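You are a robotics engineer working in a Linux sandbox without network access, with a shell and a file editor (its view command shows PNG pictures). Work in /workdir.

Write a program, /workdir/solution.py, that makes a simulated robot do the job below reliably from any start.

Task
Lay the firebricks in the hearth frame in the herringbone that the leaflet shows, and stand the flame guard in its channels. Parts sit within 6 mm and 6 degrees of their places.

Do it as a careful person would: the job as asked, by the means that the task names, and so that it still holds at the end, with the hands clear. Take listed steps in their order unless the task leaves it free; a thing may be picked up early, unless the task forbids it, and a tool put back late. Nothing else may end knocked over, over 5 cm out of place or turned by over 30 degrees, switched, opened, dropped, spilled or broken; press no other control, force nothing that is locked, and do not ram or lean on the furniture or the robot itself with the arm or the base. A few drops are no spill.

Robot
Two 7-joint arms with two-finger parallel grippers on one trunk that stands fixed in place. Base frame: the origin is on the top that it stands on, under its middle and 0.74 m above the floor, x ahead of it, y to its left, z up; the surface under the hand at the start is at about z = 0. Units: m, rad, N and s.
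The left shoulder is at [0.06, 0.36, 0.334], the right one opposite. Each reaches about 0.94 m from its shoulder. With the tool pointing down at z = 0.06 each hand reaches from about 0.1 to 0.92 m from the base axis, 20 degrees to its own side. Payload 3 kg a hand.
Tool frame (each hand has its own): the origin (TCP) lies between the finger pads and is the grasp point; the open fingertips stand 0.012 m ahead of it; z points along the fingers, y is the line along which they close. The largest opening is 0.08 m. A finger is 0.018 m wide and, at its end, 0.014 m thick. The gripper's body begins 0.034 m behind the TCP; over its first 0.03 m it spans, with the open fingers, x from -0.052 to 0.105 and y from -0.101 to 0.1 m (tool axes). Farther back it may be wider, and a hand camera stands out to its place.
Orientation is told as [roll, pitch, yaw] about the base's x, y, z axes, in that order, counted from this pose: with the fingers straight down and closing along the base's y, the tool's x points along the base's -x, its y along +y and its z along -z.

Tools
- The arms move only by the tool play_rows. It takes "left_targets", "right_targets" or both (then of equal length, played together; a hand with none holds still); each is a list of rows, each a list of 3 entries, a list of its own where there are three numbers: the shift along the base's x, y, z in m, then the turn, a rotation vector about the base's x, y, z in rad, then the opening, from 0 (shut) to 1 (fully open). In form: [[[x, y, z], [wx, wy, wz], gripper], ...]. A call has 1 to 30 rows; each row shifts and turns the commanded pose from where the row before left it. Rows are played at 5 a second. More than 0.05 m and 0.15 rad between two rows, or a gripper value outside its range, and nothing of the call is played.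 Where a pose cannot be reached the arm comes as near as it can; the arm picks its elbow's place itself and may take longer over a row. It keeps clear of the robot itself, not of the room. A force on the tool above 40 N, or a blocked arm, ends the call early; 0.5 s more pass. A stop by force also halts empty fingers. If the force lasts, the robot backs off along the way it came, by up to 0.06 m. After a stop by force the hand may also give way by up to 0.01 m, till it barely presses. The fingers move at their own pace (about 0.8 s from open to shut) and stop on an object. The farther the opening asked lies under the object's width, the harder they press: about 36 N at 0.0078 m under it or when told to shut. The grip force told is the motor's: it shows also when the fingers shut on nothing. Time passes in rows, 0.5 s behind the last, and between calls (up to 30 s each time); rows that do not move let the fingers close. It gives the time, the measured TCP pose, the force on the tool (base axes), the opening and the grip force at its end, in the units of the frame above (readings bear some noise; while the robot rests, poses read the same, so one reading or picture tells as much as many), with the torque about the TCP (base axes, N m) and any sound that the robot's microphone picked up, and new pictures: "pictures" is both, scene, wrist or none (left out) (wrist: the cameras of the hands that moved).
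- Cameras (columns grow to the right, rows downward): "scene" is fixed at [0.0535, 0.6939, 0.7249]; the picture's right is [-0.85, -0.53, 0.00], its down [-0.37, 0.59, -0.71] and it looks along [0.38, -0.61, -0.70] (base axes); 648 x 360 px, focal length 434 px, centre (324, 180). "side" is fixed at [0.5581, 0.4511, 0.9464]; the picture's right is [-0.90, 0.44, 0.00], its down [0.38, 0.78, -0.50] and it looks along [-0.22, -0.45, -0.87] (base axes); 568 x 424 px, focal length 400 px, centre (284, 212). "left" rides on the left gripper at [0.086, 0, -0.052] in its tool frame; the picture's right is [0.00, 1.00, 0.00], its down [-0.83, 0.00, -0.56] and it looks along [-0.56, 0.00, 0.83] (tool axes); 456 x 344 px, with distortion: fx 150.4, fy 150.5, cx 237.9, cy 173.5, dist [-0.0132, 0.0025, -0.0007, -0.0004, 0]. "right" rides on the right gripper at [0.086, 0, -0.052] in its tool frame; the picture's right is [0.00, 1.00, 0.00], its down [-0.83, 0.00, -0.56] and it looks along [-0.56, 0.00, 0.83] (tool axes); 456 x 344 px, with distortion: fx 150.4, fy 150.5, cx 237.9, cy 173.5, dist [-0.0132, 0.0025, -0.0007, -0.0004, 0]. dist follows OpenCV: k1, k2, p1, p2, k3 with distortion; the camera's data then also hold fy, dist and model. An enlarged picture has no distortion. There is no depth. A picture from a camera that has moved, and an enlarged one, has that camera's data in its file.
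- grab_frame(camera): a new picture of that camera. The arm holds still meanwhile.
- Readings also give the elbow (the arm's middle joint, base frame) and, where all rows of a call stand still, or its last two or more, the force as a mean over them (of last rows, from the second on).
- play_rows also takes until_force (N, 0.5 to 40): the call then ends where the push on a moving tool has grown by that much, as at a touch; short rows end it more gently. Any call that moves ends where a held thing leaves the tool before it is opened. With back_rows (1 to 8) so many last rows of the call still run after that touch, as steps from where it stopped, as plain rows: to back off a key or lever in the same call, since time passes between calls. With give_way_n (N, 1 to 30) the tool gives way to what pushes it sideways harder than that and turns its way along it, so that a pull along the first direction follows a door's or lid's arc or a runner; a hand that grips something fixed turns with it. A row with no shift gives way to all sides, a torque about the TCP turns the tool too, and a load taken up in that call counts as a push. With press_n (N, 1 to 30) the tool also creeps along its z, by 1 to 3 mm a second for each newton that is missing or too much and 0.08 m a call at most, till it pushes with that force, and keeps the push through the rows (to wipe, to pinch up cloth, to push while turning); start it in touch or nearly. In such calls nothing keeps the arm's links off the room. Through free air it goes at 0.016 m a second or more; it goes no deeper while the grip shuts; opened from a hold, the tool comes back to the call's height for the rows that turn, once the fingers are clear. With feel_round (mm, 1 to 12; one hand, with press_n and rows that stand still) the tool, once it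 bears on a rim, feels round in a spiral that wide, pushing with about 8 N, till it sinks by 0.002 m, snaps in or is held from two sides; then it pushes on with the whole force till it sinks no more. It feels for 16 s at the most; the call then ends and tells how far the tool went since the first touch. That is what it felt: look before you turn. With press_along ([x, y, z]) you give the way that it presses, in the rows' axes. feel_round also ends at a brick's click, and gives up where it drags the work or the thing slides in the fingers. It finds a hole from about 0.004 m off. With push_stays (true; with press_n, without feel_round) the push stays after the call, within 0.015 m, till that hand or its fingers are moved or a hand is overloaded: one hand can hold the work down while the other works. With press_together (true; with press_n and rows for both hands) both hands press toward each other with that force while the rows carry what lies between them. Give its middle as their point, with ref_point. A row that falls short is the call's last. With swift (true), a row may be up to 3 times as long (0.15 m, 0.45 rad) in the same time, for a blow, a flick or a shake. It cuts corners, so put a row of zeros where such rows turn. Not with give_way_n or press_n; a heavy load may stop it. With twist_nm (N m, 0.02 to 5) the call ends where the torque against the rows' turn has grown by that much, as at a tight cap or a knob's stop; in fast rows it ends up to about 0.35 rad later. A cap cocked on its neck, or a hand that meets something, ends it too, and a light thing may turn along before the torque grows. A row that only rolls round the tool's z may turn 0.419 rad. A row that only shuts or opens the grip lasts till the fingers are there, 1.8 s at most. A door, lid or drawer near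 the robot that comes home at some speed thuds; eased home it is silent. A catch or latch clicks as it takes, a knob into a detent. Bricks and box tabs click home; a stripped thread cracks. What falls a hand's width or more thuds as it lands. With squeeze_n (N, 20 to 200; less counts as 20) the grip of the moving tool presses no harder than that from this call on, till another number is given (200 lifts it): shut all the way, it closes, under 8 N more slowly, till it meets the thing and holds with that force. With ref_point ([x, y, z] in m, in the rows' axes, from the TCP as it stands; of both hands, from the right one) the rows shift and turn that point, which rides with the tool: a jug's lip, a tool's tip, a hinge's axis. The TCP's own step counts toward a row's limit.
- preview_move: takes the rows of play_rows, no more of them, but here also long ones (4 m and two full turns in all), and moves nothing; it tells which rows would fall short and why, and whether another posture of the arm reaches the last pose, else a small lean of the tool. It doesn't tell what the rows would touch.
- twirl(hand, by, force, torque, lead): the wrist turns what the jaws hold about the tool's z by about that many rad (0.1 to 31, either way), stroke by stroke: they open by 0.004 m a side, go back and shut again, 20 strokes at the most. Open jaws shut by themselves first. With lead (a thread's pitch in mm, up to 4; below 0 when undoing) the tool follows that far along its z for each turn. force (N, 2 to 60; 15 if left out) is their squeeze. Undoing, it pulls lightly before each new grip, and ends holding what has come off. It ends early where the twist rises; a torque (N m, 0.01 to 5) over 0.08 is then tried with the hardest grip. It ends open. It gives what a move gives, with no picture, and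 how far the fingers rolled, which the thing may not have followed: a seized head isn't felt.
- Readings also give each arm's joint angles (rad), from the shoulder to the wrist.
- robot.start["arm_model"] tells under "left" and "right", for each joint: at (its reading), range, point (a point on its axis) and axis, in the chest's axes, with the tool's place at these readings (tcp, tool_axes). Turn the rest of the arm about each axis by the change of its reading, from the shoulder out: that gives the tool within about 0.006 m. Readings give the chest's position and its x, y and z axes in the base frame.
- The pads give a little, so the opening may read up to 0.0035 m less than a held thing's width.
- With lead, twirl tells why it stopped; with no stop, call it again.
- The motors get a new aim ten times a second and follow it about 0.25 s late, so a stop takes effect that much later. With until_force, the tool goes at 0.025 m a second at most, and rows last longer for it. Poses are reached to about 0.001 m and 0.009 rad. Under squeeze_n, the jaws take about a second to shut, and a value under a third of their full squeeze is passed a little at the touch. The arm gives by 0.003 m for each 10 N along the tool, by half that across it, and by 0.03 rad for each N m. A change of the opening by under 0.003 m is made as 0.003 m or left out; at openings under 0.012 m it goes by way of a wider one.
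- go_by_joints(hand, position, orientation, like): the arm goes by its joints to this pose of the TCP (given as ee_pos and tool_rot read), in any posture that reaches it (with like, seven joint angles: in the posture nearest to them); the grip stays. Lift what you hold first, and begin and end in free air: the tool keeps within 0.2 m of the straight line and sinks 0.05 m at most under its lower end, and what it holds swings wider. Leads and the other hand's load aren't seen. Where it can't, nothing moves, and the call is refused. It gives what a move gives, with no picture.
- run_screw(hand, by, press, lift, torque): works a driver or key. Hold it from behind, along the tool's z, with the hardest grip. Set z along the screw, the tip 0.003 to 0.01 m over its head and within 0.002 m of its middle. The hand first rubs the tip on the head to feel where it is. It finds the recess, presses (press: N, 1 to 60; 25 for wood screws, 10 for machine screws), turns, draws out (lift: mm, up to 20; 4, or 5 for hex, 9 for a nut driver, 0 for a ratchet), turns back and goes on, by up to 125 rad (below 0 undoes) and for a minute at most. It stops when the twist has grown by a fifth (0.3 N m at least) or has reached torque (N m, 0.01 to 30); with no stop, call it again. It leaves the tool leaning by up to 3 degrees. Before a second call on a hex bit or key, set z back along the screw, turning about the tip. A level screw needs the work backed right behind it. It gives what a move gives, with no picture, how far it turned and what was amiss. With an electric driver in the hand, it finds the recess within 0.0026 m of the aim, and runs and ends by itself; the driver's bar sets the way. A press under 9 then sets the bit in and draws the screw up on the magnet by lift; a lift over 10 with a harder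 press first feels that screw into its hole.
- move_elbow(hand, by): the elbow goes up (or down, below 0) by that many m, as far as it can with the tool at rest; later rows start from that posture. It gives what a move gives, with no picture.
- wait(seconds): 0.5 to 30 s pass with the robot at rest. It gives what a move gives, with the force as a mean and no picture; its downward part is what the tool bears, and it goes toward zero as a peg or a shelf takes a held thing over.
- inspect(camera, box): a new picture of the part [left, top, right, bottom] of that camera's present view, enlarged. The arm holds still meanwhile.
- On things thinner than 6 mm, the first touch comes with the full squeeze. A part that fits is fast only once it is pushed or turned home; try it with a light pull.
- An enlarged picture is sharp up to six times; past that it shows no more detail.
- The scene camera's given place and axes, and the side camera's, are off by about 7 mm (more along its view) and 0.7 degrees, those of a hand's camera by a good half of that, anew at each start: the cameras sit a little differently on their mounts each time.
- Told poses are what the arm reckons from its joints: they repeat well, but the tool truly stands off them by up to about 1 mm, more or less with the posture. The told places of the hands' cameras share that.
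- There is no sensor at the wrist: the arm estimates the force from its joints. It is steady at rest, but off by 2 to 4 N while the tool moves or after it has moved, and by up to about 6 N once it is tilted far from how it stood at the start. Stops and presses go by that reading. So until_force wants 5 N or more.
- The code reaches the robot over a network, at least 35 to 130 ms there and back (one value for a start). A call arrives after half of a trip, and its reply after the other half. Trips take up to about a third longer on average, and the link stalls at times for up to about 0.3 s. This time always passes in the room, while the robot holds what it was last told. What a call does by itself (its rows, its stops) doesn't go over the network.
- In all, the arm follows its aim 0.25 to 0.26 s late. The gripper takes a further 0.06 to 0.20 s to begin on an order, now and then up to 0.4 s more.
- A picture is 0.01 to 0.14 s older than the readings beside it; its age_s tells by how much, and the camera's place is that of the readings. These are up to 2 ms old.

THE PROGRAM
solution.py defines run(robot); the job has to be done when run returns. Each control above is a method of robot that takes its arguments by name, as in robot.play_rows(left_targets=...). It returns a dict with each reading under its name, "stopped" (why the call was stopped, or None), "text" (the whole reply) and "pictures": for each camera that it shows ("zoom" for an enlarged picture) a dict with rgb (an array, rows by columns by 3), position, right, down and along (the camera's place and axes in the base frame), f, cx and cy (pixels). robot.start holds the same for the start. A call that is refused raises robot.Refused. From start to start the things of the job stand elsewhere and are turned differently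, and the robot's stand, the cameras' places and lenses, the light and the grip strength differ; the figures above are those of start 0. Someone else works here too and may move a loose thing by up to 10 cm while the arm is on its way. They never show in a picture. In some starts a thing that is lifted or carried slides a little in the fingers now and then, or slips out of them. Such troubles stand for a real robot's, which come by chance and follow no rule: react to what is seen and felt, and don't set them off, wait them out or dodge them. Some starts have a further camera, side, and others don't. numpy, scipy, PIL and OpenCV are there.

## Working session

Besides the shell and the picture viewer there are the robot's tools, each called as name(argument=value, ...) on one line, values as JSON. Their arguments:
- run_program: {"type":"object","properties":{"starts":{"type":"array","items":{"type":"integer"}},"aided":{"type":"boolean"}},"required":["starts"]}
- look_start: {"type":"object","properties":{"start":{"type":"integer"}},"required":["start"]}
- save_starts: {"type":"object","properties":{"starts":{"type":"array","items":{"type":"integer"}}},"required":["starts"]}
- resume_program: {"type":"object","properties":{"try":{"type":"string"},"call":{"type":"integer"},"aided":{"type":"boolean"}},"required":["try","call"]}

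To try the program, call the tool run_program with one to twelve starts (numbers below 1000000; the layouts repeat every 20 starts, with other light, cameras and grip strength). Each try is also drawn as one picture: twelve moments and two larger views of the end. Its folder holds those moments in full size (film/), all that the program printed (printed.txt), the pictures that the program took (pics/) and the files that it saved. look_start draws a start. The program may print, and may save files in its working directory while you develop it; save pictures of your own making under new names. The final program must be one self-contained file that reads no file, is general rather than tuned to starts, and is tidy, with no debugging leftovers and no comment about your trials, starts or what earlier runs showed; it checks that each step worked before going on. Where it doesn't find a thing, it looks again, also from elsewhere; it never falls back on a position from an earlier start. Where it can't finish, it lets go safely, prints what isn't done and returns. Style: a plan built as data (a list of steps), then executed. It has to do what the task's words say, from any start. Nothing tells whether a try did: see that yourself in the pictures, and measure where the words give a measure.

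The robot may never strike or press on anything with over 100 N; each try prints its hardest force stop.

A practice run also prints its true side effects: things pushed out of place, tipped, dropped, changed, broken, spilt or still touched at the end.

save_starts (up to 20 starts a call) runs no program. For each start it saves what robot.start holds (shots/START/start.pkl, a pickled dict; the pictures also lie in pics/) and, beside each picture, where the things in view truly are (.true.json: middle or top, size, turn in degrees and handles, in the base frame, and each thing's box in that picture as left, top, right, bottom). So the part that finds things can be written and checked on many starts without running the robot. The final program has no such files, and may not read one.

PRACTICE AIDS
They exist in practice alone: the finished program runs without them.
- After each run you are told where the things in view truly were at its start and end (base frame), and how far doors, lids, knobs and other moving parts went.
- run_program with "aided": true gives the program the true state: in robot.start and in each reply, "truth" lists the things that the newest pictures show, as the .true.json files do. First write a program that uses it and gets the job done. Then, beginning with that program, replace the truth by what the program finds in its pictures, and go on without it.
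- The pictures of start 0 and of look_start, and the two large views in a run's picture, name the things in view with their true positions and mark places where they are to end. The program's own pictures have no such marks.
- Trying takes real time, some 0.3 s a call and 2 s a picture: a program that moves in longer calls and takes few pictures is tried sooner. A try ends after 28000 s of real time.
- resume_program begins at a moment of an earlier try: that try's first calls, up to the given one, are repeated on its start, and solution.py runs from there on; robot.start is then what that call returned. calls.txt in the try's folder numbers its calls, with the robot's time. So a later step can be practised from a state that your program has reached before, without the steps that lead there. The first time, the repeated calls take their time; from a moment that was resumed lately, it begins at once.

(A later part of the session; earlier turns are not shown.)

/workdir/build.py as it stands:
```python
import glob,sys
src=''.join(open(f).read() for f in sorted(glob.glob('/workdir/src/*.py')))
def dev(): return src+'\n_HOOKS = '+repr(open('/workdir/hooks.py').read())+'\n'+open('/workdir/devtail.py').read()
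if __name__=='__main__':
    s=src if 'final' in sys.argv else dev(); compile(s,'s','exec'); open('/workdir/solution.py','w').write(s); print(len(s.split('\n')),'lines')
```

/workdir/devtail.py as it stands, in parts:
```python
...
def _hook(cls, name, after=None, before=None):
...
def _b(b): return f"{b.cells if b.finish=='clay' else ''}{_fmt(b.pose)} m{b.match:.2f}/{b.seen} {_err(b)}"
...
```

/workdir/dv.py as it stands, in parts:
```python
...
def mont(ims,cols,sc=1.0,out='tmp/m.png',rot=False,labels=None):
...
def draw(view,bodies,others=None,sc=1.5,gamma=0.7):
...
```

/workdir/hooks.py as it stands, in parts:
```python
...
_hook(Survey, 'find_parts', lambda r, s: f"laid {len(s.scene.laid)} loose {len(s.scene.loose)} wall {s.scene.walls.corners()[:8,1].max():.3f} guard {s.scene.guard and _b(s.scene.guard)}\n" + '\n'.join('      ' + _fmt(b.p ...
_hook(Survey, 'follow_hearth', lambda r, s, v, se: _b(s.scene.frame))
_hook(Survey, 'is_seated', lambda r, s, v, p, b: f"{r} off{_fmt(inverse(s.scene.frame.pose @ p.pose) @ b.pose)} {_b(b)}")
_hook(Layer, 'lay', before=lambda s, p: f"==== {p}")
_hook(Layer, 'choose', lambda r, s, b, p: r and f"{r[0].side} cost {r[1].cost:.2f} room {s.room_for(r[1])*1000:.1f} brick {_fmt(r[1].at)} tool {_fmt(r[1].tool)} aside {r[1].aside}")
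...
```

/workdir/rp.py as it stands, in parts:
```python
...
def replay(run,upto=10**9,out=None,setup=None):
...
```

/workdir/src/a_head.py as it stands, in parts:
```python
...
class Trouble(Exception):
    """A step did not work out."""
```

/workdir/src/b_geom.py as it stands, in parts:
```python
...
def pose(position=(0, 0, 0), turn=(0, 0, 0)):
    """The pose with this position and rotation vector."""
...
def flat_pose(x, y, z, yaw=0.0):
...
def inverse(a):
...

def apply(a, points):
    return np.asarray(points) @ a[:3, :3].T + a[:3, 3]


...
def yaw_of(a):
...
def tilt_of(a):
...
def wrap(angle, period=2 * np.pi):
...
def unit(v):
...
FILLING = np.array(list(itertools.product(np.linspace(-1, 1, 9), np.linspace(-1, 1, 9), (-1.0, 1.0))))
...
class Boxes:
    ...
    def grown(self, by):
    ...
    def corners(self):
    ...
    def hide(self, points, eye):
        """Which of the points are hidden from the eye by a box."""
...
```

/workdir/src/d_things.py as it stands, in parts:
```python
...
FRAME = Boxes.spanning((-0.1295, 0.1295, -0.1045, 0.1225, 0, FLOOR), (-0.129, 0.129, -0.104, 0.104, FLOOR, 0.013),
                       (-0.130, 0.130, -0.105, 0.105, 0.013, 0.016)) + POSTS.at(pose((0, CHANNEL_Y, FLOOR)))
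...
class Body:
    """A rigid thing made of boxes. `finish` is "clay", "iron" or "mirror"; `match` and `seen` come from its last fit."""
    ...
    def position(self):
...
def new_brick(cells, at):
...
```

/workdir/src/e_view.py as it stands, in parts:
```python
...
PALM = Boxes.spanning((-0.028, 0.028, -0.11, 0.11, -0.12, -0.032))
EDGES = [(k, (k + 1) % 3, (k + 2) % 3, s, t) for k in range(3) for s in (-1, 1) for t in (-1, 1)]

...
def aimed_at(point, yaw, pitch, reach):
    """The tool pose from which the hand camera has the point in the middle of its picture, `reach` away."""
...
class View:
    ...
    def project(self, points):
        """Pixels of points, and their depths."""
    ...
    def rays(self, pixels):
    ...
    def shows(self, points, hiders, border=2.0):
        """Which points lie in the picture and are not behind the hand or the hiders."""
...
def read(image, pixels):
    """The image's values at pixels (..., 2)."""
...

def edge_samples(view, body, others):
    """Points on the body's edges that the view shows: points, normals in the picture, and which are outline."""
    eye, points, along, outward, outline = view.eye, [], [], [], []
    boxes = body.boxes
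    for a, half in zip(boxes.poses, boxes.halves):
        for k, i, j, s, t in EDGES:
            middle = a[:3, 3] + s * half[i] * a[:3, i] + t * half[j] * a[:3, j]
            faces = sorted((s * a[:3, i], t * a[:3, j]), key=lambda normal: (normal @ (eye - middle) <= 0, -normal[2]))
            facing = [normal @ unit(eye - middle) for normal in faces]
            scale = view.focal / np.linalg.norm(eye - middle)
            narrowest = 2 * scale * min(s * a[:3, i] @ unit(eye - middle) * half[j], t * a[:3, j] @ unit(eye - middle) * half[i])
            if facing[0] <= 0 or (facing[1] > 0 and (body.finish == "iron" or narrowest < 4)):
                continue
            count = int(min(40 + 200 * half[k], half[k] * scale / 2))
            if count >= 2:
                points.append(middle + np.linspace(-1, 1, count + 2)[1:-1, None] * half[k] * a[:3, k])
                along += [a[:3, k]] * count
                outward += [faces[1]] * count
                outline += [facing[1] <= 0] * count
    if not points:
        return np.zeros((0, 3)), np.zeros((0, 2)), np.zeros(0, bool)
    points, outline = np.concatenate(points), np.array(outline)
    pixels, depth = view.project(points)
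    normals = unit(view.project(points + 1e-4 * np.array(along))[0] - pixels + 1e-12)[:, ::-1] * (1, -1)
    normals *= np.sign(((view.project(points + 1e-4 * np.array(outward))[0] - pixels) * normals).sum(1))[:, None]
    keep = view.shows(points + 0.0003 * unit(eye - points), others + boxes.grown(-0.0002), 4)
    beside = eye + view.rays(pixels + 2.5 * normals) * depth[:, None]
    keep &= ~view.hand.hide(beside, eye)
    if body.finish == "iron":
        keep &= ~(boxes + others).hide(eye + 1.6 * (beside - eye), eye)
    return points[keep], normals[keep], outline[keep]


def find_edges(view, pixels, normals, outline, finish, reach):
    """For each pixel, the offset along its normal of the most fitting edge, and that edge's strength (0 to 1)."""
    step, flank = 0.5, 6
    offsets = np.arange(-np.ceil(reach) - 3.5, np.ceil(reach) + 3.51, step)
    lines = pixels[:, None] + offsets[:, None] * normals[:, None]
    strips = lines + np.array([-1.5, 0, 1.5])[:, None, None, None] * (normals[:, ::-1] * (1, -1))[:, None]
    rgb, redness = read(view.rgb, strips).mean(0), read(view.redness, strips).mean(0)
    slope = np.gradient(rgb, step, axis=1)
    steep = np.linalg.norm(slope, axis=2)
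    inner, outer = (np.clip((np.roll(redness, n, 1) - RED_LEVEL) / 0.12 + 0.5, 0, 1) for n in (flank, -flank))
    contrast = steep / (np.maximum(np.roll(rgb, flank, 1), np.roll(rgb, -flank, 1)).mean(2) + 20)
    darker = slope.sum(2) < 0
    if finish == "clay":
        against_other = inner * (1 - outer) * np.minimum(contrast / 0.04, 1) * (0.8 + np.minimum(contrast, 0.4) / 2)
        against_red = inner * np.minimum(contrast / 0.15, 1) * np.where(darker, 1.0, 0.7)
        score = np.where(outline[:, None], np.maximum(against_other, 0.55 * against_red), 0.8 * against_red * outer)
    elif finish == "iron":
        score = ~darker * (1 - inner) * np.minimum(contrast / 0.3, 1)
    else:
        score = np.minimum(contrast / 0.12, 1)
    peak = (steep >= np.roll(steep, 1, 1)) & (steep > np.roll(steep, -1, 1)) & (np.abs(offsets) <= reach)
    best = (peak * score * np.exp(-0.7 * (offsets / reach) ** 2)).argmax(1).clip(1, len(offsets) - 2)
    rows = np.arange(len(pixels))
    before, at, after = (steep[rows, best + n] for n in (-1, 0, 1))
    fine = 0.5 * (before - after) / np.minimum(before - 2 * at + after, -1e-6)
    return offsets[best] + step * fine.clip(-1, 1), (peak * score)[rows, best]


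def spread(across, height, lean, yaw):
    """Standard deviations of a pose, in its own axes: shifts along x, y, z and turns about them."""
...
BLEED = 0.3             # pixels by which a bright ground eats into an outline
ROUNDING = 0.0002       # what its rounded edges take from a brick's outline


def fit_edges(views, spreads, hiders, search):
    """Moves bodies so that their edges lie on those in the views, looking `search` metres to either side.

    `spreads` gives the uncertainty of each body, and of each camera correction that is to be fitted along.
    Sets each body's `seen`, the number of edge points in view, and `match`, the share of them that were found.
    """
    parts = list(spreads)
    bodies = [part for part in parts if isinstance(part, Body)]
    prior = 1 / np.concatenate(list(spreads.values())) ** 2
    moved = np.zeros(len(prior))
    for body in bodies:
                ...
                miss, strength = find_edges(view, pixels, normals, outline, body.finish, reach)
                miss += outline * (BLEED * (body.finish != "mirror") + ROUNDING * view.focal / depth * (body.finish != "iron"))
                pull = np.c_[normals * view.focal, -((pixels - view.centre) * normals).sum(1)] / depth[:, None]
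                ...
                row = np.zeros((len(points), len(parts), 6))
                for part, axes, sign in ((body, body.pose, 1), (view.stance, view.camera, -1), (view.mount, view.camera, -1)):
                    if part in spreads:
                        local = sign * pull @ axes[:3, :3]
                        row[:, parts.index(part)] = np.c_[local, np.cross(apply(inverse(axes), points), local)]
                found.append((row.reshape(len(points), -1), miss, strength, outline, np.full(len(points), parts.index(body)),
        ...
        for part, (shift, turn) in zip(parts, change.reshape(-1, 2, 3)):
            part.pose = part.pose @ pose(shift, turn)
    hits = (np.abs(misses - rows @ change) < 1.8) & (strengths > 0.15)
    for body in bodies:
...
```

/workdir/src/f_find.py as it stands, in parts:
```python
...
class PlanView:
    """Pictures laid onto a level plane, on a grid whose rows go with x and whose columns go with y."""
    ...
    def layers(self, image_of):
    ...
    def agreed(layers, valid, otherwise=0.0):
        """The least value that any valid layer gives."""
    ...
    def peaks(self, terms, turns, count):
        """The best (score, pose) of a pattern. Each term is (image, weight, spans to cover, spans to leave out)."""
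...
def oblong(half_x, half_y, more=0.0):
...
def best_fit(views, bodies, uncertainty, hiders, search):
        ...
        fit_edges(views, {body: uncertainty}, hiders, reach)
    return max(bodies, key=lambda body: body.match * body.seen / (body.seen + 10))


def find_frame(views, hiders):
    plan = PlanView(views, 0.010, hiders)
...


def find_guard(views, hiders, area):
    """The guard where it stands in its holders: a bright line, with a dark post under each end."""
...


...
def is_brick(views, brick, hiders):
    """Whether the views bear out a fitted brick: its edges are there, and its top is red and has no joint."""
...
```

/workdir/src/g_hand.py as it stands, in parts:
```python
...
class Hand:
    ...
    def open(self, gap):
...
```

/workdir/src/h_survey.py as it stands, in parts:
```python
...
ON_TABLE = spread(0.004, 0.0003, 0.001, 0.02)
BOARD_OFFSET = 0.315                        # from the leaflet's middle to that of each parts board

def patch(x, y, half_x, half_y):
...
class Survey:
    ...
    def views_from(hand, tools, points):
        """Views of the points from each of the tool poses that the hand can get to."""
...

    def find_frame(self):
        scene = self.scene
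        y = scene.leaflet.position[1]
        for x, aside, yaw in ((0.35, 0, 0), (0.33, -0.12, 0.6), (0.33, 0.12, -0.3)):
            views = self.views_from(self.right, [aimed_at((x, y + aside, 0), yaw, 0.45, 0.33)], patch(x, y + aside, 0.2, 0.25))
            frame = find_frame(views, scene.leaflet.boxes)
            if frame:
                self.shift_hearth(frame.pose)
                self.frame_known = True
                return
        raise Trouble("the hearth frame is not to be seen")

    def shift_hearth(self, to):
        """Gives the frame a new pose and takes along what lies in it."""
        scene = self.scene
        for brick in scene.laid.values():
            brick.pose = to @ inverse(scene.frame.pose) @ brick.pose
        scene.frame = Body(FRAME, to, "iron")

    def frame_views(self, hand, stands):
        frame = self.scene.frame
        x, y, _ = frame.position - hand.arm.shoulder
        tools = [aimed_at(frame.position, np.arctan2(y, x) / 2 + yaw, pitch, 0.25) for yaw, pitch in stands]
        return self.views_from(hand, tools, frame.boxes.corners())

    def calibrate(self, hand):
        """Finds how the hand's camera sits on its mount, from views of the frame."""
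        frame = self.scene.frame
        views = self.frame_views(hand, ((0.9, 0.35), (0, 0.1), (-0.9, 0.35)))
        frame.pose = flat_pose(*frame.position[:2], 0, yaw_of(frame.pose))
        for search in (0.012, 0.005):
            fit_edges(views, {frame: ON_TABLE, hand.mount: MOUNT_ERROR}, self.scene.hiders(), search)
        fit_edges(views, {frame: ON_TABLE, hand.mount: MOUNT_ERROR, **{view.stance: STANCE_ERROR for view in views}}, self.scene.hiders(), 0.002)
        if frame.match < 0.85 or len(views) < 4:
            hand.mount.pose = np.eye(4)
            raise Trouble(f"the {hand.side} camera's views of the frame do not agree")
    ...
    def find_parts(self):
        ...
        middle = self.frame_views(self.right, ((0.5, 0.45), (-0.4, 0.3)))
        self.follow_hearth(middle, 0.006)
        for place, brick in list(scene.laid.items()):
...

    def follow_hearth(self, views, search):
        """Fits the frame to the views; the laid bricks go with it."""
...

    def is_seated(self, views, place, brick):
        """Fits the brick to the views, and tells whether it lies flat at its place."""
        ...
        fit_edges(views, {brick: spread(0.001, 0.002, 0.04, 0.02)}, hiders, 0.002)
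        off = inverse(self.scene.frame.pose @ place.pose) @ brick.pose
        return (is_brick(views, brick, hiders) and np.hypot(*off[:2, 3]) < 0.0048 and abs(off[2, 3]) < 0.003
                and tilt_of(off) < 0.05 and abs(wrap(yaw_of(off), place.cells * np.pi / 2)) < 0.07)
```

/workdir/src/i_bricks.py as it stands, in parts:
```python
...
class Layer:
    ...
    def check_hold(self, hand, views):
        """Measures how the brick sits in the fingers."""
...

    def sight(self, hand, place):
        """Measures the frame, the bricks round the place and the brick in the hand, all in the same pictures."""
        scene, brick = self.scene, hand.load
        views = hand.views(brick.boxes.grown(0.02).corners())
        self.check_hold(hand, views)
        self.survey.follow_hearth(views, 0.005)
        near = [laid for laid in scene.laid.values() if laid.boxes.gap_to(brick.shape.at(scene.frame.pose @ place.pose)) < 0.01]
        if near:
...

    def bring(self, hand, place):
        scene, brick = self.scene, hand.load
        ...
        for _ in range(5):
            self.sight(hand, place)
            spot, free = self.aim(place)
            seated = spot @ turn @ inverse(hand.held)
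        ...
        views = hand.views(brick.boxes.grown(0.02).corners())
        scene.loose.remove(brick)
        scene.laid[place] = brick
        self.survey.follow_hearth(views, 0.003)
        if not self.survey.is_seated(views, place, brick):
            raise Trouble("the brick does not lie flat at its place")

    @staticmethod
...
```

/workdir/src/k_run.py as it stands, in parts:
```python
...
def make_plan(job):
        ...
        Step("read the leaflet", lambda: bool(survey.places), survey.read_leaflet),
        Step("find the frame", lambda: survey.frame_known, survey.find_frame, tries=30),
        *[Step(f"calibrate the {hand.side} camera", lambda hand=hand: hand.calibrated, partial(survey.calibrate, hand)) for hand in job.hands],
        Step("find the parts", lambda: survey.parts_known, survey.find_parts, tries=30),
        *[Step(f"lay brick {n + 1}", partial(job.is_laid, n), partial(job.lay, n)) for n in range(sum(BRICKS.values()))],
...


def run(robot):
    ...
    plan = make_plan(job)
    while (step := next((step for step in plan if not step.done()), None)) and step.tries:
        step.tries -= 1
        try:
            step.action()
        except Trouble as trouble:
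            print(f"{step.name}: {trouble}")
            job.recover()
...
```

View /workdir/tmp/m.png

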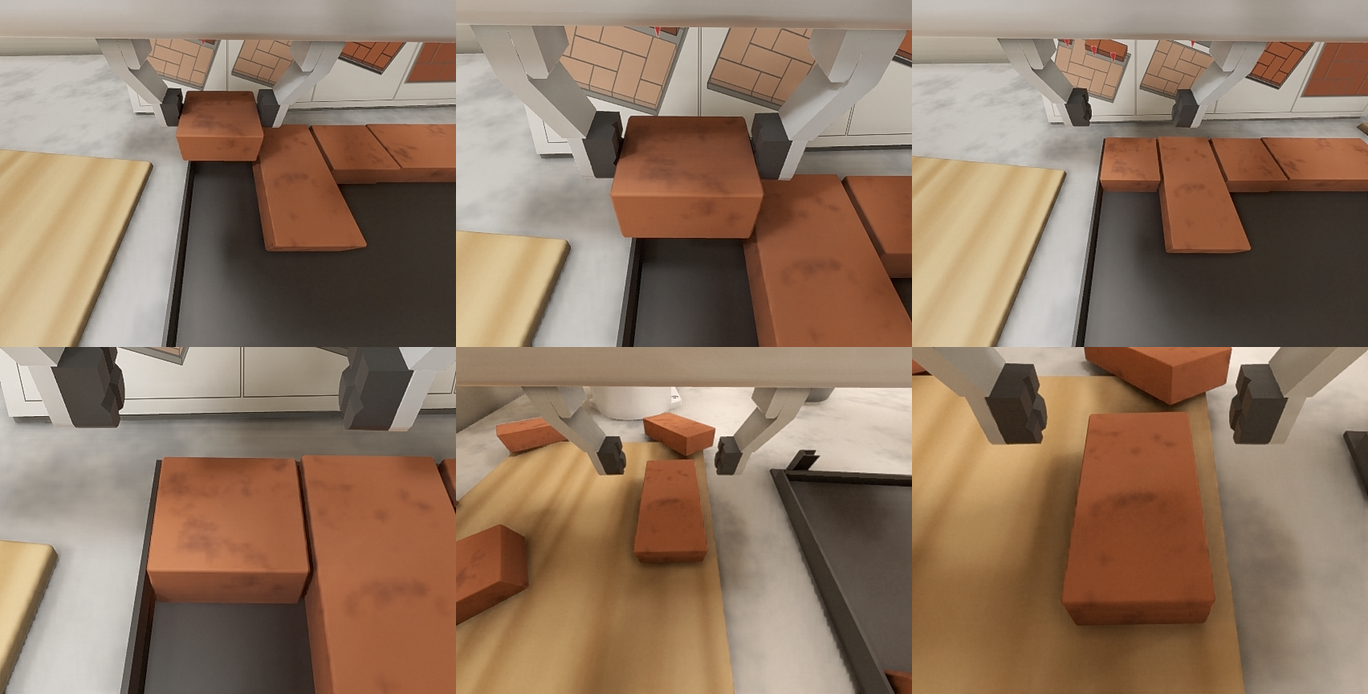

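```bash
cd /workdir; cat > ed.py <<'E'
def sub(f,a,b):
    f='/workdir/'+(f if '/' in f or f.endswith('.py') and not f[1]=='_' else 'src/'+f)
    s=open(f).read(); assert s.count(a)==1,(f,a[:60],s.count(a)); open(f,'w').write(s.replace(a,b))
def between(f,a,b,new):
    f='/workdir/src/'+f; s=open(f).read(); i=s.index(a); j=s.index(b,i+1) if b else len(s); open(f,'w').write(s[:i]+new+s[j:])
E
python - <<'E'
from ed import *
f='e_view.py'
between(f,'def edge_samples','def find_edges','''def edge_samples(view, body, others):
    """Points on the body's edges that the view shows: points, normals in the picture, and which are outline."""
    eye, samples, boxes = view.eye, [], body.boxes
    for a, half in zip(boxes.poses, boxes.halves):
        for k, i, j, s, t in EDGES:
            middle = a[:3, 3] + s * half[i] * a[:3, i] + t * half[j] * a[:3, j]
            front, back = sorted((s * a[:3, i], t * a[:3, j]), key=lambda normal: (normal @ (eye - middle) <= 0, -normal[2]))
            sight, scale = unit(eye - middle), view.focal / np.linalg.norm(eye - middle)
            outline = back @ sight <= 0
            narrowest = 2 * scale * min(s * a[:3, i] @ sight * half[j], t * a[:3, j] @ sight * half[i])
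            count = int(min(40 + 200 * half[k], (half[k] - 0.001) * scale / 2))
            if front @ sight <= 0 or count < 2 or (not outline and (body.finish == "iron" or narrowest < 4)):
                continue
            across = np.cross(a[:3, k], sight)
            bulge = unit(across * np.sign(across @ (front + back)) if outline else front + back)
            line = middle + np.linspace(-1, 1, count + 2)[1:-1, None] * (half[k] - 0.001) * a[:3, k]
            samples.append(np.c_[line, np.tile(np.r_[ROUNDING[body.finish] * (bulge - front - back), a[:3, k], back, outline], (count, 1))])
    sharp, inset, along, outward, outline = np.split(np.concatenate(samples or [np.zeros((0, 13))]), [3, 6, 9, 12], axis=1)
    pixels, depth = view.project(sharp)
    normals = unit(view.project(sharp + 1e-4 * along)[0] - pixels + 1e-12)[:, ::-1] * (1, -1)
    normals *= np.sign(((view.project(sharp + 1e-4 * outward)[0] - pixels) * normals).sum(1))[:, None]
    keep = view.shows(sharp + 0.0003 * unit(eye - sharp), others + boxes.grown(-0.0002), 4)
    outside, inside = (eye + view.rays(pixels + 2.5 * side * normals) * depth[:, None] for side in (1, -1))
    keep &= ~view.hand.hide(outside, eye)
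    if body.finish == "iron":
        keep &= ~(boxes + others).hide(eye + 1.6 * (outside - eye), eye) & ~others.hide(inside, eye)
    return (sharp + inset)[keep], normals[keep], outline[keep, 0] > 0


''')
sub(f,'''ROUNDING = 0.0002       # what its rounded edges take from a brick's outline
''','')
sub(f,'''EDGES = [''','''ROUNDING = {"clay": 0.0015, "iron": 0.0, "mirror": 0.0005}      # radius of the edges
EDGES = [''')
sub(f,'''miss += outline * (BLEED * (body.finish != "mirror") + ROUNDING * view.focal / depth * (body.finish != "iron"))''','''miss += outline * BLEED * (body.finish != "mirror")''')
sub(f,'''def fit_edges(views, spreads, hiders, search):''','''def fit_edges(views, spreads, hiders, search, carrier=None):''')
sub(f,'''    Sets each body's `seen`''','''    A `carrier` is one of the bodies on which all the others ride.
    Sets each body's `seen`''')
sub(f,'''                for part, axes, sign in ((body, body.pose, 1), (view.stance, view.camera, -1), (view.mount, view.camera, -1)):
                    if part in spreads:
                        local = sign * pull @ axes[:3, :3]
''','''                for part in (body, carrier, view.stance, view.mount):
                    if part in spreads:
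                        axes, sign = (part.pose, 1) if part in bodies else (view.camera, -1)
                        local = sign * pull @ axes[:3, :3]
''')
sub(f,'''            part.pose = part.pose @ pose(shift, turn)
''','''            step = part.pose @ pose(shift, turn) @ inverse(part.pose)
            for rider in bodies if part is carrier else [part]:
                rider.pose = tidy(step @ rider.pose)
''')
sub(f,'''def fit_edges(''','''def agreement(bodies):
    """The share of the bodies' edge points that their last fit found, less a little where there were few."""
    return sum(body.match * body.seen for body in bodies) / (sum(body.seen for body in bodies) + 10)


def fit_edges(''')
sub('b_geom.py','''def apply(a, points):''','''def tidy(a):
    """The pose without the rounding errors that products pile up."""
    return pose(a[:3, 3], Rotation.from_matrix(a[:3, :3]).as_rotvec())


def apply(a, points):''')
f='f_find.py'
sub(f,'''key=lambda body: body.match * body.seen / (body.seen + 10))''','''key=lambda body: agreement([body]))''')
between(f,'def find_frame','def find_guard','''def frame_guesses(views, hiders):
    """Rough poses that the frame may have: an oblong of iron, or of iron and bricks, with its channels at either side."""
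    plan = PlanView(views, 0.014, hiders)
    filled = plan.agreed(np.maximum(plan.layers(darkness), plan.layers(clay)), plan.shown)
    outline = oblong(0.130, 0.114)
    terms = [(filled, 1.0, outline, oblong(0.130, 0.114, -0.008)), (filled, -1.0, oblong(0.130, 0.114, 0.010), outline)]
    _, middle = plan.peaks(terms, np.arange(0, np.pi, 0.04), 1)[0]
    return [middle @ flat_pose(0, 0, -0.014, turn) @ pose((0, back, 0)) for turn in (0, np.pi) for back in (-0.002, -0.009, -0.016)]


''')
f='h_survey.py'
between(f,'    def find_frame','    def frame_views','''    def find_frame(self):
        scene = self.scene
        y = scene.leaflet.position[1]
        for x, aside, yaw in ((0.35, 0, 0), (0.33, -0.12, 0.6), (0.33, 0.12, -0.3)):
            views = self.views_from(self.right, [aimed_at((x, y + aside, 0), yaw, 0.45, 0.33)], patch(x, y + aside, 0.2, 0.25))
            if not (scene.frame and self.fit_hearth(views, [scene.frame.pose], (0.005,), 0.8)):
                if not self.fit_hearth(views, frame_guesses(views, scene.leaflet.boxes), (0.01, 0.005), 0.7):
                    continue
            self.frame_known = True
            return
        raise Trouble("the hearth frame is not to be seen")

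    def fit_hearth(self, views, guesses, searches, enough):
        """Fits the frame, with the bricks that lie in it, from each guess. Keeps the best fit if its agreement is enough."""
        scene, fits = self.scene, []
        hiders = scene.hiders(*scene.laid.values())
        for guess in guesses:
            frame = Body(FRAME, flat_pose(*guess[:2, 3], 0, yaw_of(guess)), "iron")
            bricks = [new_brick(brick.cells, frame.pose @ inverse(scene.frame.pose) @ brick.pose) for brick in scene.laid.values()]
            for search in searches:
                fit_edges(views, {frame: spread(search / 2, 0.001, 0.003, 3 * search), **{brick: IN_PLACE for brick in bricks}}, hiders, search, frame)
            fits.append([frame, *bricks])
        frame, *bricks = best = max(fits, key=agreement)
        if agreement(best) < enough:
            return False
        scene.frame = frame
        for laid, brick in zip(scene.laid.values(), bricks):
            laid.pose = brick.pose
        return True

    def follow_hearth(self, views):
        if not self.fit_hearth(views, [self.scene.frame.pose], (0.004,), 0.6):
            raise Trouble("the frame is not where it was")

''')
between(f,'''    def follow_hearth(self, views, search)''','    def is_seated','')
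sub(f,'self.follow_hearth(middle, 0.006)','self.follow_hearth(middle)')
sub(f,'BOARD_OFFSET = ','IN_PLACE = spread(0.0004, 0.0001, 0.001, 0.004)\nBOARD_OFFSET = ')
sub(f,'''        off = inverse(self.scene.frame.pose @ place.pose) @ brick.pose
        return (is_brick(views, brick, hiders) and np.hypot(*off[:2, 3]) < 0.0048 and abs(off[2, 3]) < 0.003
                and tilt_of(off) < 0.05 and abs(wrap(yaw_of(off), place.cells * np.pi / 2)) < 0.07)
''','''        seat = self.scene.frame.pose @ place.pose
        off = inverse(seat) @ brick.pose
        if not is_brick(views, brick, hiders) or abs(off[2, 3]) > 0.003 or tilt_of(off) > 0.05:
            return False
        brick.pose = seat @ flat_pose(*off[:2, 3], 0, yaw_of(off))
        fit_edges(views, {brick: spread(0.001, 0.0001, 0.001, 0.02)}, hiders, 0.001)
        off = inverse(seat) @ brick.pose
        return np.hypot(*off[:2, 3]) < 0.0048 and abs(wrap(yaw_of(off), place.cells * np.pi / 2)) < 0.07
''')
f='i_bricks.py'
between(f,'    def sight','    def bring','')
sub(f,'''            self.sight(hand, place)
''','''            views = hand.views(brick.boxes.grown(0.02).corners())
            self.check_hold(hand, views)
            self.survey.follow_hearth(views)
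''')
sub(f,'''        scene.loose.remove(brick)
        scene.laid[place] = brick
        self.survey.follow_hearth(views, 0.003)
        if not self.survey.is_seated(views, place, brick):
            raise Trouble("the brick does not lie flat at its place")
''','''        self.survey.follow_hearth(views)
        if not self.survey.is_seated(views, place, brick):
            raise Trouble("the brick does not lie flat at its place")
        scene.loose.remove(brick)
        scene.laid[place] = brick
''')
f='k_run.py'
sub(f,'survey.find_frame, tries=30)','survey.find_frame)'); sub(f,'survey.find_parts, tries=30)','survey.find_parts)')
sub(f,'''    while (step := next((step for step in plan if not step.done()), None)) and step.tries:
        step.tries -= 1
        try:
            step.action()
        except Trouble as trouble:
''','''    for _ in range(6 * len(plan)):
        step = next((step for step in plan if not step.done()), None)
        if not step or not step.tries:
            break
        try:
            step.action()
        except Trouble as trouble:
            step.tries -= 1
''')
sub('hooks.py',"lambda r, s, v, se: _b(s.scene.frame)","lambda r, s, v: _b(s.scene.frame)")
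sub('hooks.py',"_hook(Layer, 'lay'","_hook(Layer, 'bring')\n_hook(Layer, 'lay'")
E
python build.py
```

```text
1598 lines
```

run_program(starts=[1,2,4,7], aided=true)

```text
start 1: the program ran to its end; ended at 307 s after 273 calls; force stops 0; side effects: none; picture: runs/011_start1/film.png
truly, at the start (base frame, m): hearth frame middle [0.388, -0.033, 0.015], turned 87.0 degrees; long firebrick middle [0.387, -0.5, 0.018], turned 13.0 degrees; square firebrick middle [0.403, -0.403, 0.019], turned 35.0 degrees; long firebrick middle [0.339, -0.273, 0.019], turned -177.0 degrees; square firebrick middle [0.442, -0.317, 0.019], turned -36.0 degrees; long firebrick middle [0.203, -0.462, 0.018], turned -48.0 degrees; long firebrick middle [0.207, -0.272, 0.018], turned 40.0 degrees; long firebrick middle [0.469, 0.278, 0.019], turned -92.0 degrees; long firebrick middle [0.319, 0.349, 0.019], turned -99.0 degrees; long firebrick middle [0.218, 0.194, 0.019], turned -67.0 degrees; square firebrick middle [0.321, 0.204, 0.019], turned -158.0 degrees; square firebrick middle [0.452, 0.398, 0.018], turned -155.0 degrees; long firebrick middle [0.235, 0.362, 0.019], turned -99.0 degrees; flame guard middle [0.51, -0.365, 0.038], turned -90.0 degrees; parts board middle [0.375, -0.365, 0.017], turned -90.0 degrees; firebrick hearth leaflet middle [0.647, -0.048, 0.133], turned -90.0 degrees
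truly, at the end (base frame, m): hearth frame middle [0.388, -0.033, 0.015], turned 87.0 degrees; long firebrick middle [0.387, -0.5, 0.018], turned 13.0 degrees; square firebrick middle [0.403, -0.403, 0.019], turned 35.0 degrees; long firebrick middle [0.339, -0.273, 0.019], turned -177.0 degrees; square firebrick middle [0.442, -0.317, 0.019], turned -36.0 degrees; long firebrick middle [0.203, -0.462, 0.018], turned -48.0 degrees; long firebrick middle [0.207, -0.272, 0.018], turned 40.0 degrees; long firebrick middle [0.472, 0.182, 0.019], turned -90.0 degrees; long firebrick middle [0.319, 0.349, 0.019], turned -99.0 degrees; long firebrick middle [0.218, 0.194, 0.019], turned -67.0 degrees; square firebrick middle [0.321, 0.204, 0.019], turned -158.0 degrees; square firebrick middle [0.452, 0.398, 0.018], turned -155.0 degrees; long firebrick middle [0.235, 0.362, 0.019], turned -99.0 degrees; flame guard middle [0.51, -0.365, 0.038], turned -90.0 degrees; parts board middle [0.338, 0.28, 0.004], turned -99.0 degrees; teal t-shirt middle [0.246, 0.554, 0.032], its own corners (two of the hem, then the upper outer ends) [[0.16, 0.54, 0.002], [0.238, 0.558, 0.001], [0.294, 0.456, 0.001], [0.189, 0.628, 0.001]], the middle of its top edge [0.336, 0.527, 0.002], 21% lying open
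lay brick 1: the brick is not in the fingers as it should be
lay brick 1: the brick is not in the fingers as it should be
lay brick 1: the brick is not in the fingers as it should be
lay brick 1: the brick is not in the fingers as it should be
Not done: lay brick 1, lay brick 2, lay brick 3, lay brick 4, lay brick 5, lay brick 6, lay brick 7, lay brick 8, lay brick 9, lay brick 10, lay brick 11, lay brick 12, withdraw the hands

start 2: the program ran to its end; ended at 284 s after 260 calls; force stops 0; side effects: none; picture: runs/011_start2/film.png
truly, at the start (base frame, m): hearth frame middle [0.34, -0.091, 0.015], turned 6.0 degrees; long firebrick middle [0.328, -0.476, 0.019], turned -83.0 degrees; square firebrick middle [0.441, -0.468, 0.019], turned 164.0 degrees; long firebrick middle [0.313, -0.345, 0.019], turned -83.0 degrees; square firebrick middle [0.385, -0.343, 0.019], turned -24.0 degrees; long firebrick middle [0.22, -0.418, 0.019], turned 170.0 degrees; long firebrick middle [0.224, -0.294, 0.019], turned 171.0 degrees; long firebrick middle [0.27, 0.128, 0.019], turned -129.0 degrees; long firebrick middle [0.345, 0.281, 0.019], turned -90.0 degrees; long firebrick middle [0.441, 0.24, 0.019], turned 10.0 degrees; square firebrick middle [0.49, 0.123, 0.019], turned 166.0 degrees; square firebrick middle [0.276, 0.314, 0.019], turned -16.0 degrees; long firebrick middle [0.246, 0.236, 0.019], turned 0.0 degrees; flame guard middle [0.484, -0.391, 0.038], turned -83.0 degrees; firebrick hearth leaflet middle [0.652, -0.097, 0.133], turned -90.0 degrees; parts board middle [0.35, -0.407, 0.017], turned -83.0 degrees
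truly, at the end (base frame, m): hearth frame middle [0.34, -0.091, 0.015], turned 6.0 degrees; long firebrick middle [0.328, -0.476, 0.019], turned -83.0 degrees; square firebrick middle [0.441, -0.468, 0.019], turned 164.0 degrees; long firebrick middle [0.313, -0.345, 0.019], turned -83.0 degrees; square firebrick middle [0.385, -0.343, 0.019], turned -24.0 degrees; long firebrick middle [0.22, -0.418, 0.019], turned 170.0 degrees; long firebrick middle [0.379, 0.092, 0.019], turned 0.0 degrees; long firebrick middle [0.27, 0.128, 0.019], turned -129.0 degrees; long firebrick middle [0.345, 0.281, 0.019], turned -90.0 degrees; long firebrick middle [0.274, -0.183, 0.015], turned 6.0 degrees; square firebrick middle [0.347, -0.175, 0.015], turned 95.0 degrees; square firebrick middle [0.276, 0.314, 0.019], turned -16.0 degrees; long firebrick middle [0.246, 0.236, 0.019], turned 0.0 degrees; flame guard middle [0.484, -0.391, 0.038], turned -83.0 degrees; parts board middle [0.375, 0.215, 0.004], turned -90.0 degrees; teal t-shirt middle [0.246, 0.504, 0.032], its own corners (two of the hem, then the upper outer ends) [[0.16, 0.49, 0.002], [0.238, 0.508, 0.001], [0.294, 0.406, 0.001], [0.189, 0.578, 0.001]], the middle of its top edge [0.336, 0.477, 0.002], 21% lying open
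lay brick 1: the brick is not in the fingers as it should be
lay brick 3: the brick is not in the fingers as it should be
lay brick 3: the left hand was stopped: stopped in row 4 (left hand): the held thing left the tool; the commanded pose is now the measured one
CRASH  "solution.py", line 1077, in travel
    if start is None or not self.allowed(climb):
                            ~~~~~~~~~~~~^^^^^^^
  File "solution.py", line 1021, in allowed
    thinned = path[::-len(path) // 30][::-1]
              ~~~~^^^^^^^^^^^^^^^^^^^^
ValueError: slice step cannot be zero

start 4: the program ran to its end; ended at 384 s after 338 calls; force stops 0; side effects: none; picture: runs/011_start4/film.png
truly, at the start (base frame, m): hearth frame middle [0.378, -0.042, 0.015], turned -87.0 degrees; long firebrick middle [0.35, -0.502, 0.019], turned -79.0 degrees; square firebrick middle [0.439, -0.46, 0.019], turned -22.0 degrees; long firebrick middle [0.332, -0.309, 0.019], turned -93.0 degrees; square firebrick middle [0.406, -0.313, 0.019], turned 39.0 degrees; long firebrick middle [0.219, -0.474, 0.019], turned 152.0 degrees; long firebrick middle [0.208, -0.284, 0.019], turned -94.0 degrees; long firebrick middle [0.528, 0.232, 0.019], turned -76.0 degrees; long firebrick middle [0.35, 0.348, 0.019], turned 7.0 degrees; long firebrick middle [0.24, 0.161, 0.019], turned -156.0 degrees; square firebrick middle [0.44, 0.202, 0.019], turned -31.0 degrees; square firebrick middle [0.474, 0.336, 0.019], turned -150.0 degrees; long firebrick middle [0.208, 0.286, 0.018], turned 92.0 degrees; flame guard middle [0.493, -0.384, 0.038], turned -93.0 degrees; firebrick hearth leaflet middle [0.645, -0.066, 0.133], turned -91.0 degrees; parts board middle [0.359, -0.376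, 0.017], turned -93.0 degrees
truly, at the end (base frame, m): hearth frame middle [0.378, -0.042, 0.015], turned -87.0 degrees; long firebrick middle [0.35, -0.502, 0.019], turned -79.0 degrees; square firebrick middle [0.439, -0.46, 0.019], turned -22.0 degrees; long firebrick middle [0.332, -0.309, 0.019], turned -93.0 degrees; square firebrick middle [0.406, -0.313, 0.019], turned 39.0 degrees; long firebrick middle [0.219, -0.474, 0.019], turned 152.0 degrees; long firebrick middle [0.208, -0.284, 0.019], turned -94.0 degrees; long firebrick middle [0.289, 0.028, 0.015], turned -87.0 degrees; long firebrick middle [0.352, 0.36, 0.019], turned -1.0 degrees; long firebrick middle [0.261, 0.15, 0.019], turned 180.0 degrees; square firebrick middle [0.44, 0.202, 0.019], turned -31.0 degrees; square firebrick middle [0.293, -0.047, 0.015], turned -176.0 degrees; long firebrick middle [0.208, 0.286, 0.017], turned 92.0 degrees; flame guard middle [0.493, -0.384, 0.038], turned -93.0 degrees; parts board middle [0.359, -0.376, 0.017], turned -93.0 degrees; firebrick hearth leaflet middle [0.645, -0.066, 0.133], turned -91.0 degrees
lay brick 1: the brick is not in the fingers as it should be
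lay brick 3: the brick is not in the fingers as it should be
lay brick 3: the brick is not in the fingers as it should be
lay brick 3: the brick is not in the fingers as it should be
lay brick 3: the brick is not in the fingers as it should be
CRASH  "solution.py", line 1077, in travel
    if start is None or not self.allowed(climb):
                            ~~~~~~~~~~~~^^^^^^^
  File "solution.py", line 1021, in allowed
    thinned = path[::-len(path) // 30][::-1]
              ~~~~^^^^^^^^^^^^^^^^^^^^
ValueError: slice step cannot be zero

start 7: the program ran to its end; ended at 416 s after 358 calls; force stops 0; side effects: none; picture: runs/011_start7/film.png
truly, at the start (base frame, m): hearth frame middle [0.342, -0.042, 0.015], turned 8.0 degrees; long firebrick middle [0.343, -0.442, 0.019], turned -89.0 degrees; square firebrick middle [0.431, -0.473, 0.019], turned 90.0 degrees; long firebrick middle [0.342, -0.311, 0.019], turned -89.0 degrees; square firebrick middle [0.427, -0.326, 0.019], turned -89.0 degrees; long firebrick middle [0.215, -0.471, 0.019], turned -163.0 degrees; long firebrick middle [0.237, -0.277, 0.019], turned -129.0 degrees; long firebrick middle [0.345, 0.199, 0.019], turned -90.0 degrees; long firebrick middle [0.492, 0.391, 0.019], turned -140.0 degrees; long firebrick middle [0.217, 0.217, 0.019], turned -154.0 degrees; square firebrick middle [0.523, 0.208, 0.019], turned 91.0 degrees; square firebrick middle [0.546, 0.29, 0.017], turned 79.0 degrees; long firebrick middle [0.249, 0.325, 0.019], turned -86.0 degrees; flame guard middle [0.507, -0.375, 0.038], turned -89.0 degrees; parts board middle [0.375, 0.265, 0.004], turned -90.0 degrees; parts board middle [0.372, -0.376, 0.017], turned -89.0 degrees
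truly, at the end (base frame, m): hearth frame middle [0.342, -0.042, 0.015], turned 8.0 degrees; long firebrick middle [0.343, -0.442, 0.019], turned -89.0 degrees; square firebrick middle [0.431, -0.473, 0.019], turned 90.0 degrees; long firebrick middle [0.28, -0.136, 0.015], turned 9.0 degrees; square firebrick middle [0.427, -0.326, 0.019], turned -89.0 degrees; long firebrick middle [0.215, -0.471, 0.019], turned -163.0 degrees; long firebrick middle [0.237, -0.277, 0.019], turned -129.0 degrees; long firebrick middle [0.345, 0.199, 0.019], turned -90.0 degrees; long firebrick middle [0.47, 0.39, 0.019], turned -180.0 degrees; long firebrick middle [0.217, 0.217, 0.019], turned -154.0 degrees; square firebrick middle [0.354, -0.126, 0.015], turned 98.0 degrees; square firebrick middle [0.547, 0.29, 0.017], turned 79.0 degrees; long firebrick middle [0.249, 0.325, 0.019], turned -86.0 degrees; flame guard middle [0.507, -0.375, 0.038], turned -89.0 degrees; parts board middle [0.372, -0.376, 0.017], turned -89.0 degrees; firebrick hearth leaflet middle [0.641, -0.05, 0.133], turned -90.0 degrees
lay brick 2: the brick is not in the fingers as it should be
lay brick 3: the brick is not in the fingers as it should be
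lay brick 3: the brick is not in the fingers as it should be
CRASH  "solution.py", line 1077, in travel
    if start is None or not self.allowed(climb):
                            ~~~~~~~~~~~~^^^^^^^
  File "solution.py", line 1021, in allowed
    thinned = path[::-len(path) // 30][::-1]
              ~~~~^^^^^^^^^^^^^^^^^^^^
ValueError: slice step cannot be zero
```

```bash
cd /workdir; grep -v '^    ' runs/011_start4/out.txt | cut -c1-170 | sed -n 6,34p; cat > tmp/t23.py <<'E'
import sys; sys.path.insert(0,'.')
from rp import *
ims=[]
def setup(m):
    f=m.is_brick
    def g(views,b,h):
        r=f(views,b,h)
        if not r and len(views)==2 and len(ims)<6 and sys._getframe(1).f_code.co_name=='check_hold':
            top = m.apply(b.pose, m.FILLING[m.FILLING[:, 2] > 0] * (b.half - (0.004, 0.004, 0)) + (0, 0, 0.001))
            reds = np.concatenate([m.read(v.redness, v.project(top)[0])[v.shows(top, h)] for v in views])
            print(b.match,b.seen,len(reds),np.percentile(reds,[0,5,50]) if len(reds) else '')
            ims.append(draw(views[1],[b],h,1.0))
        return r
    m.is_brick=g
replay('runs/011_start4',260,setup=setup)
mont(ims,3,rot=True)
E
python tmp/t23.py
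```

```text
[64] find_parts laid 0 loose 12 wall -0.642 guard (492.0,-384.0,38.0 y86.8 t0.0) m1.01/0 err[-1.  0.  0.] -0.2/0.0
[64] lay ==== the long brick at column 1, row 1
[64] choose left cost 0.00 room 11.8 brick (528.2,231.1,19.4 y-76.3 t0.5) tool (0.0,0.0,15.0 y180.0 t0.0) aside 0 0s
[74] check_hold TROUBLE the brick is not in the fingers as it should be
[74] take TROUBLE the brick is not in the fingers as it should be
[74] lay TROUBLE the brick is not in the fingers as it should be
[78] STOP play_rows stopped in row 13 (left hand): the force on the tool changed by as much as was asked; the commanded pose now lies on the row's line, as far along as t
[79] put_aside (470.4,449.9,26.1 y89.8 t0.4) 9s
[86] find_frame (368.2,-41.7,-1.3 y-86.6 t0.0) m1.00/252 err[-0.8  0.8 -1.3] 0.4/0.0 6s
[102] follow_hearth (367.5,-41.8,-0.4 y-86.5 t0.0) m1.00/650 err[-1.5  0.8 -0.4] 0.5/0.0 0s
[112] find_parts laid 0 loose 12 wall -0.642 guard (492.0,-384.0,38.0 y86.8 t0.0) m1.01/0 err[-1.  0.  0.] -0.2/0.0
[112] lay ==== the long brick at column 1, row 1
[112] choose left cost 0.00 room 6.8 brick (470.2,450.1,12.2 y-90.0 t0.5) tool (0.0,0.0,15.0 y180.0 t0.0) aside 0 0s
[122] check_hold tool-in-brick (0.2,-0.3,14.7 y-179.8 t0.4) 2(470.2,450.4,45.7 y-90.0 t0.6) m1.00/319 err[ 0.2 -1.6 -0.3] 0.0/0.6 0s
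[122] take opening 0.0483 q[-0.7  0.3  0.4  2.6 -0.4  0.3 -1.5] 12s
[126] check_hold tool-in-brick (-0.0,-0.4,14.1 y179.9 t0.2) 2(288.4,28.4,43.3 y-86.3 t0.1) m1.00/319 err[ 0.4 -1.6  0.3] -0.3/-0.9 0s
[126] follow_hearth (369.2,-43.5,0.3 y-86.7 t0.0) m0.75/208 err[ 0.1 -0.9  0.3] 0.3/0.0 0s
[126] aim [-0.  -0.8] free [0. 0. 0.] 0s
[135] let_in drop 0.5 miss [-0.4 -0.3  0.4] [ 1.6 -3.5  7.4] F[0.6, 1.5, -0.9] 12s
[139] follow_hearth (369.3,-43.2,0.1 y-86.8 t0.0) m0.66/242 err[ 0.3 -0.7  0.1] 0.2/0.0 0s
[139] is_seated True off(0.1,-1.3,0.0 y0.3 t0.0) 2(288.9,27.3,15.1 y-86.4 t0.0) m0.99/311 err[-0.1 -0.7  0.1] 0.6/0.0 0s
[139] lay ==== the square brick at column 3, row 1
[139] choose left cost 0.00 room 13.3 brick (474.2,335.0,20.0 y28.6 t2.1) tool (0.0,0.0,15.0 y180.0 t0.0) aside 0 0s
[149] check_hold tool-in-brick (-0.3,1.1,14.6 y179.9 t0.2) 1(475.4,334.6,54.1 y29.5 t0.1) m1.00/303 err[ 1.4 -0.4  0.1] 0.5/0.1 0s
[149] take opening 0.0481 q[-0.1  0.2  0.1  2.7 -0.1  0.3  0.7] 13s
[153] check_hold tool-in-brick (-0.1,0.8,14.5 y-179.8 t0.5) 1(294.9,-47.9,43.2 y3.3 t0.7) m1.00/303 err[ 0.9 -0.9  0.2] -0.7/0.7 0s
[153] follow_hearth (369.4,-43.2,0.0 y-86.8 t0.0) m0.99/213 err[ 0.4 -0.7  0. ] 0.2/0.0 0s
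[153] aim [ 0.  -0.8] free [ 0.1 -1.   0. ] 0s
[162] let_in drop 10.0 miss [ 0.3 -0.  -0.3] [ 2.4 -1.8  2.2] F[0.8, 2.9, -0.6] 12s
1.0 329 162 [0.1 0.1 0.3]
lay brick 1: the brick is not in the fingers as it should be
0.9739130434782609 345 162 [0.1 0.1 0.3]
lay brick 3: the brick is not in the fingers as it should be
1.0 338 162 [0.1 0.1 0.3]
lay brick 3: the brick is not in the fingers as it should be
```

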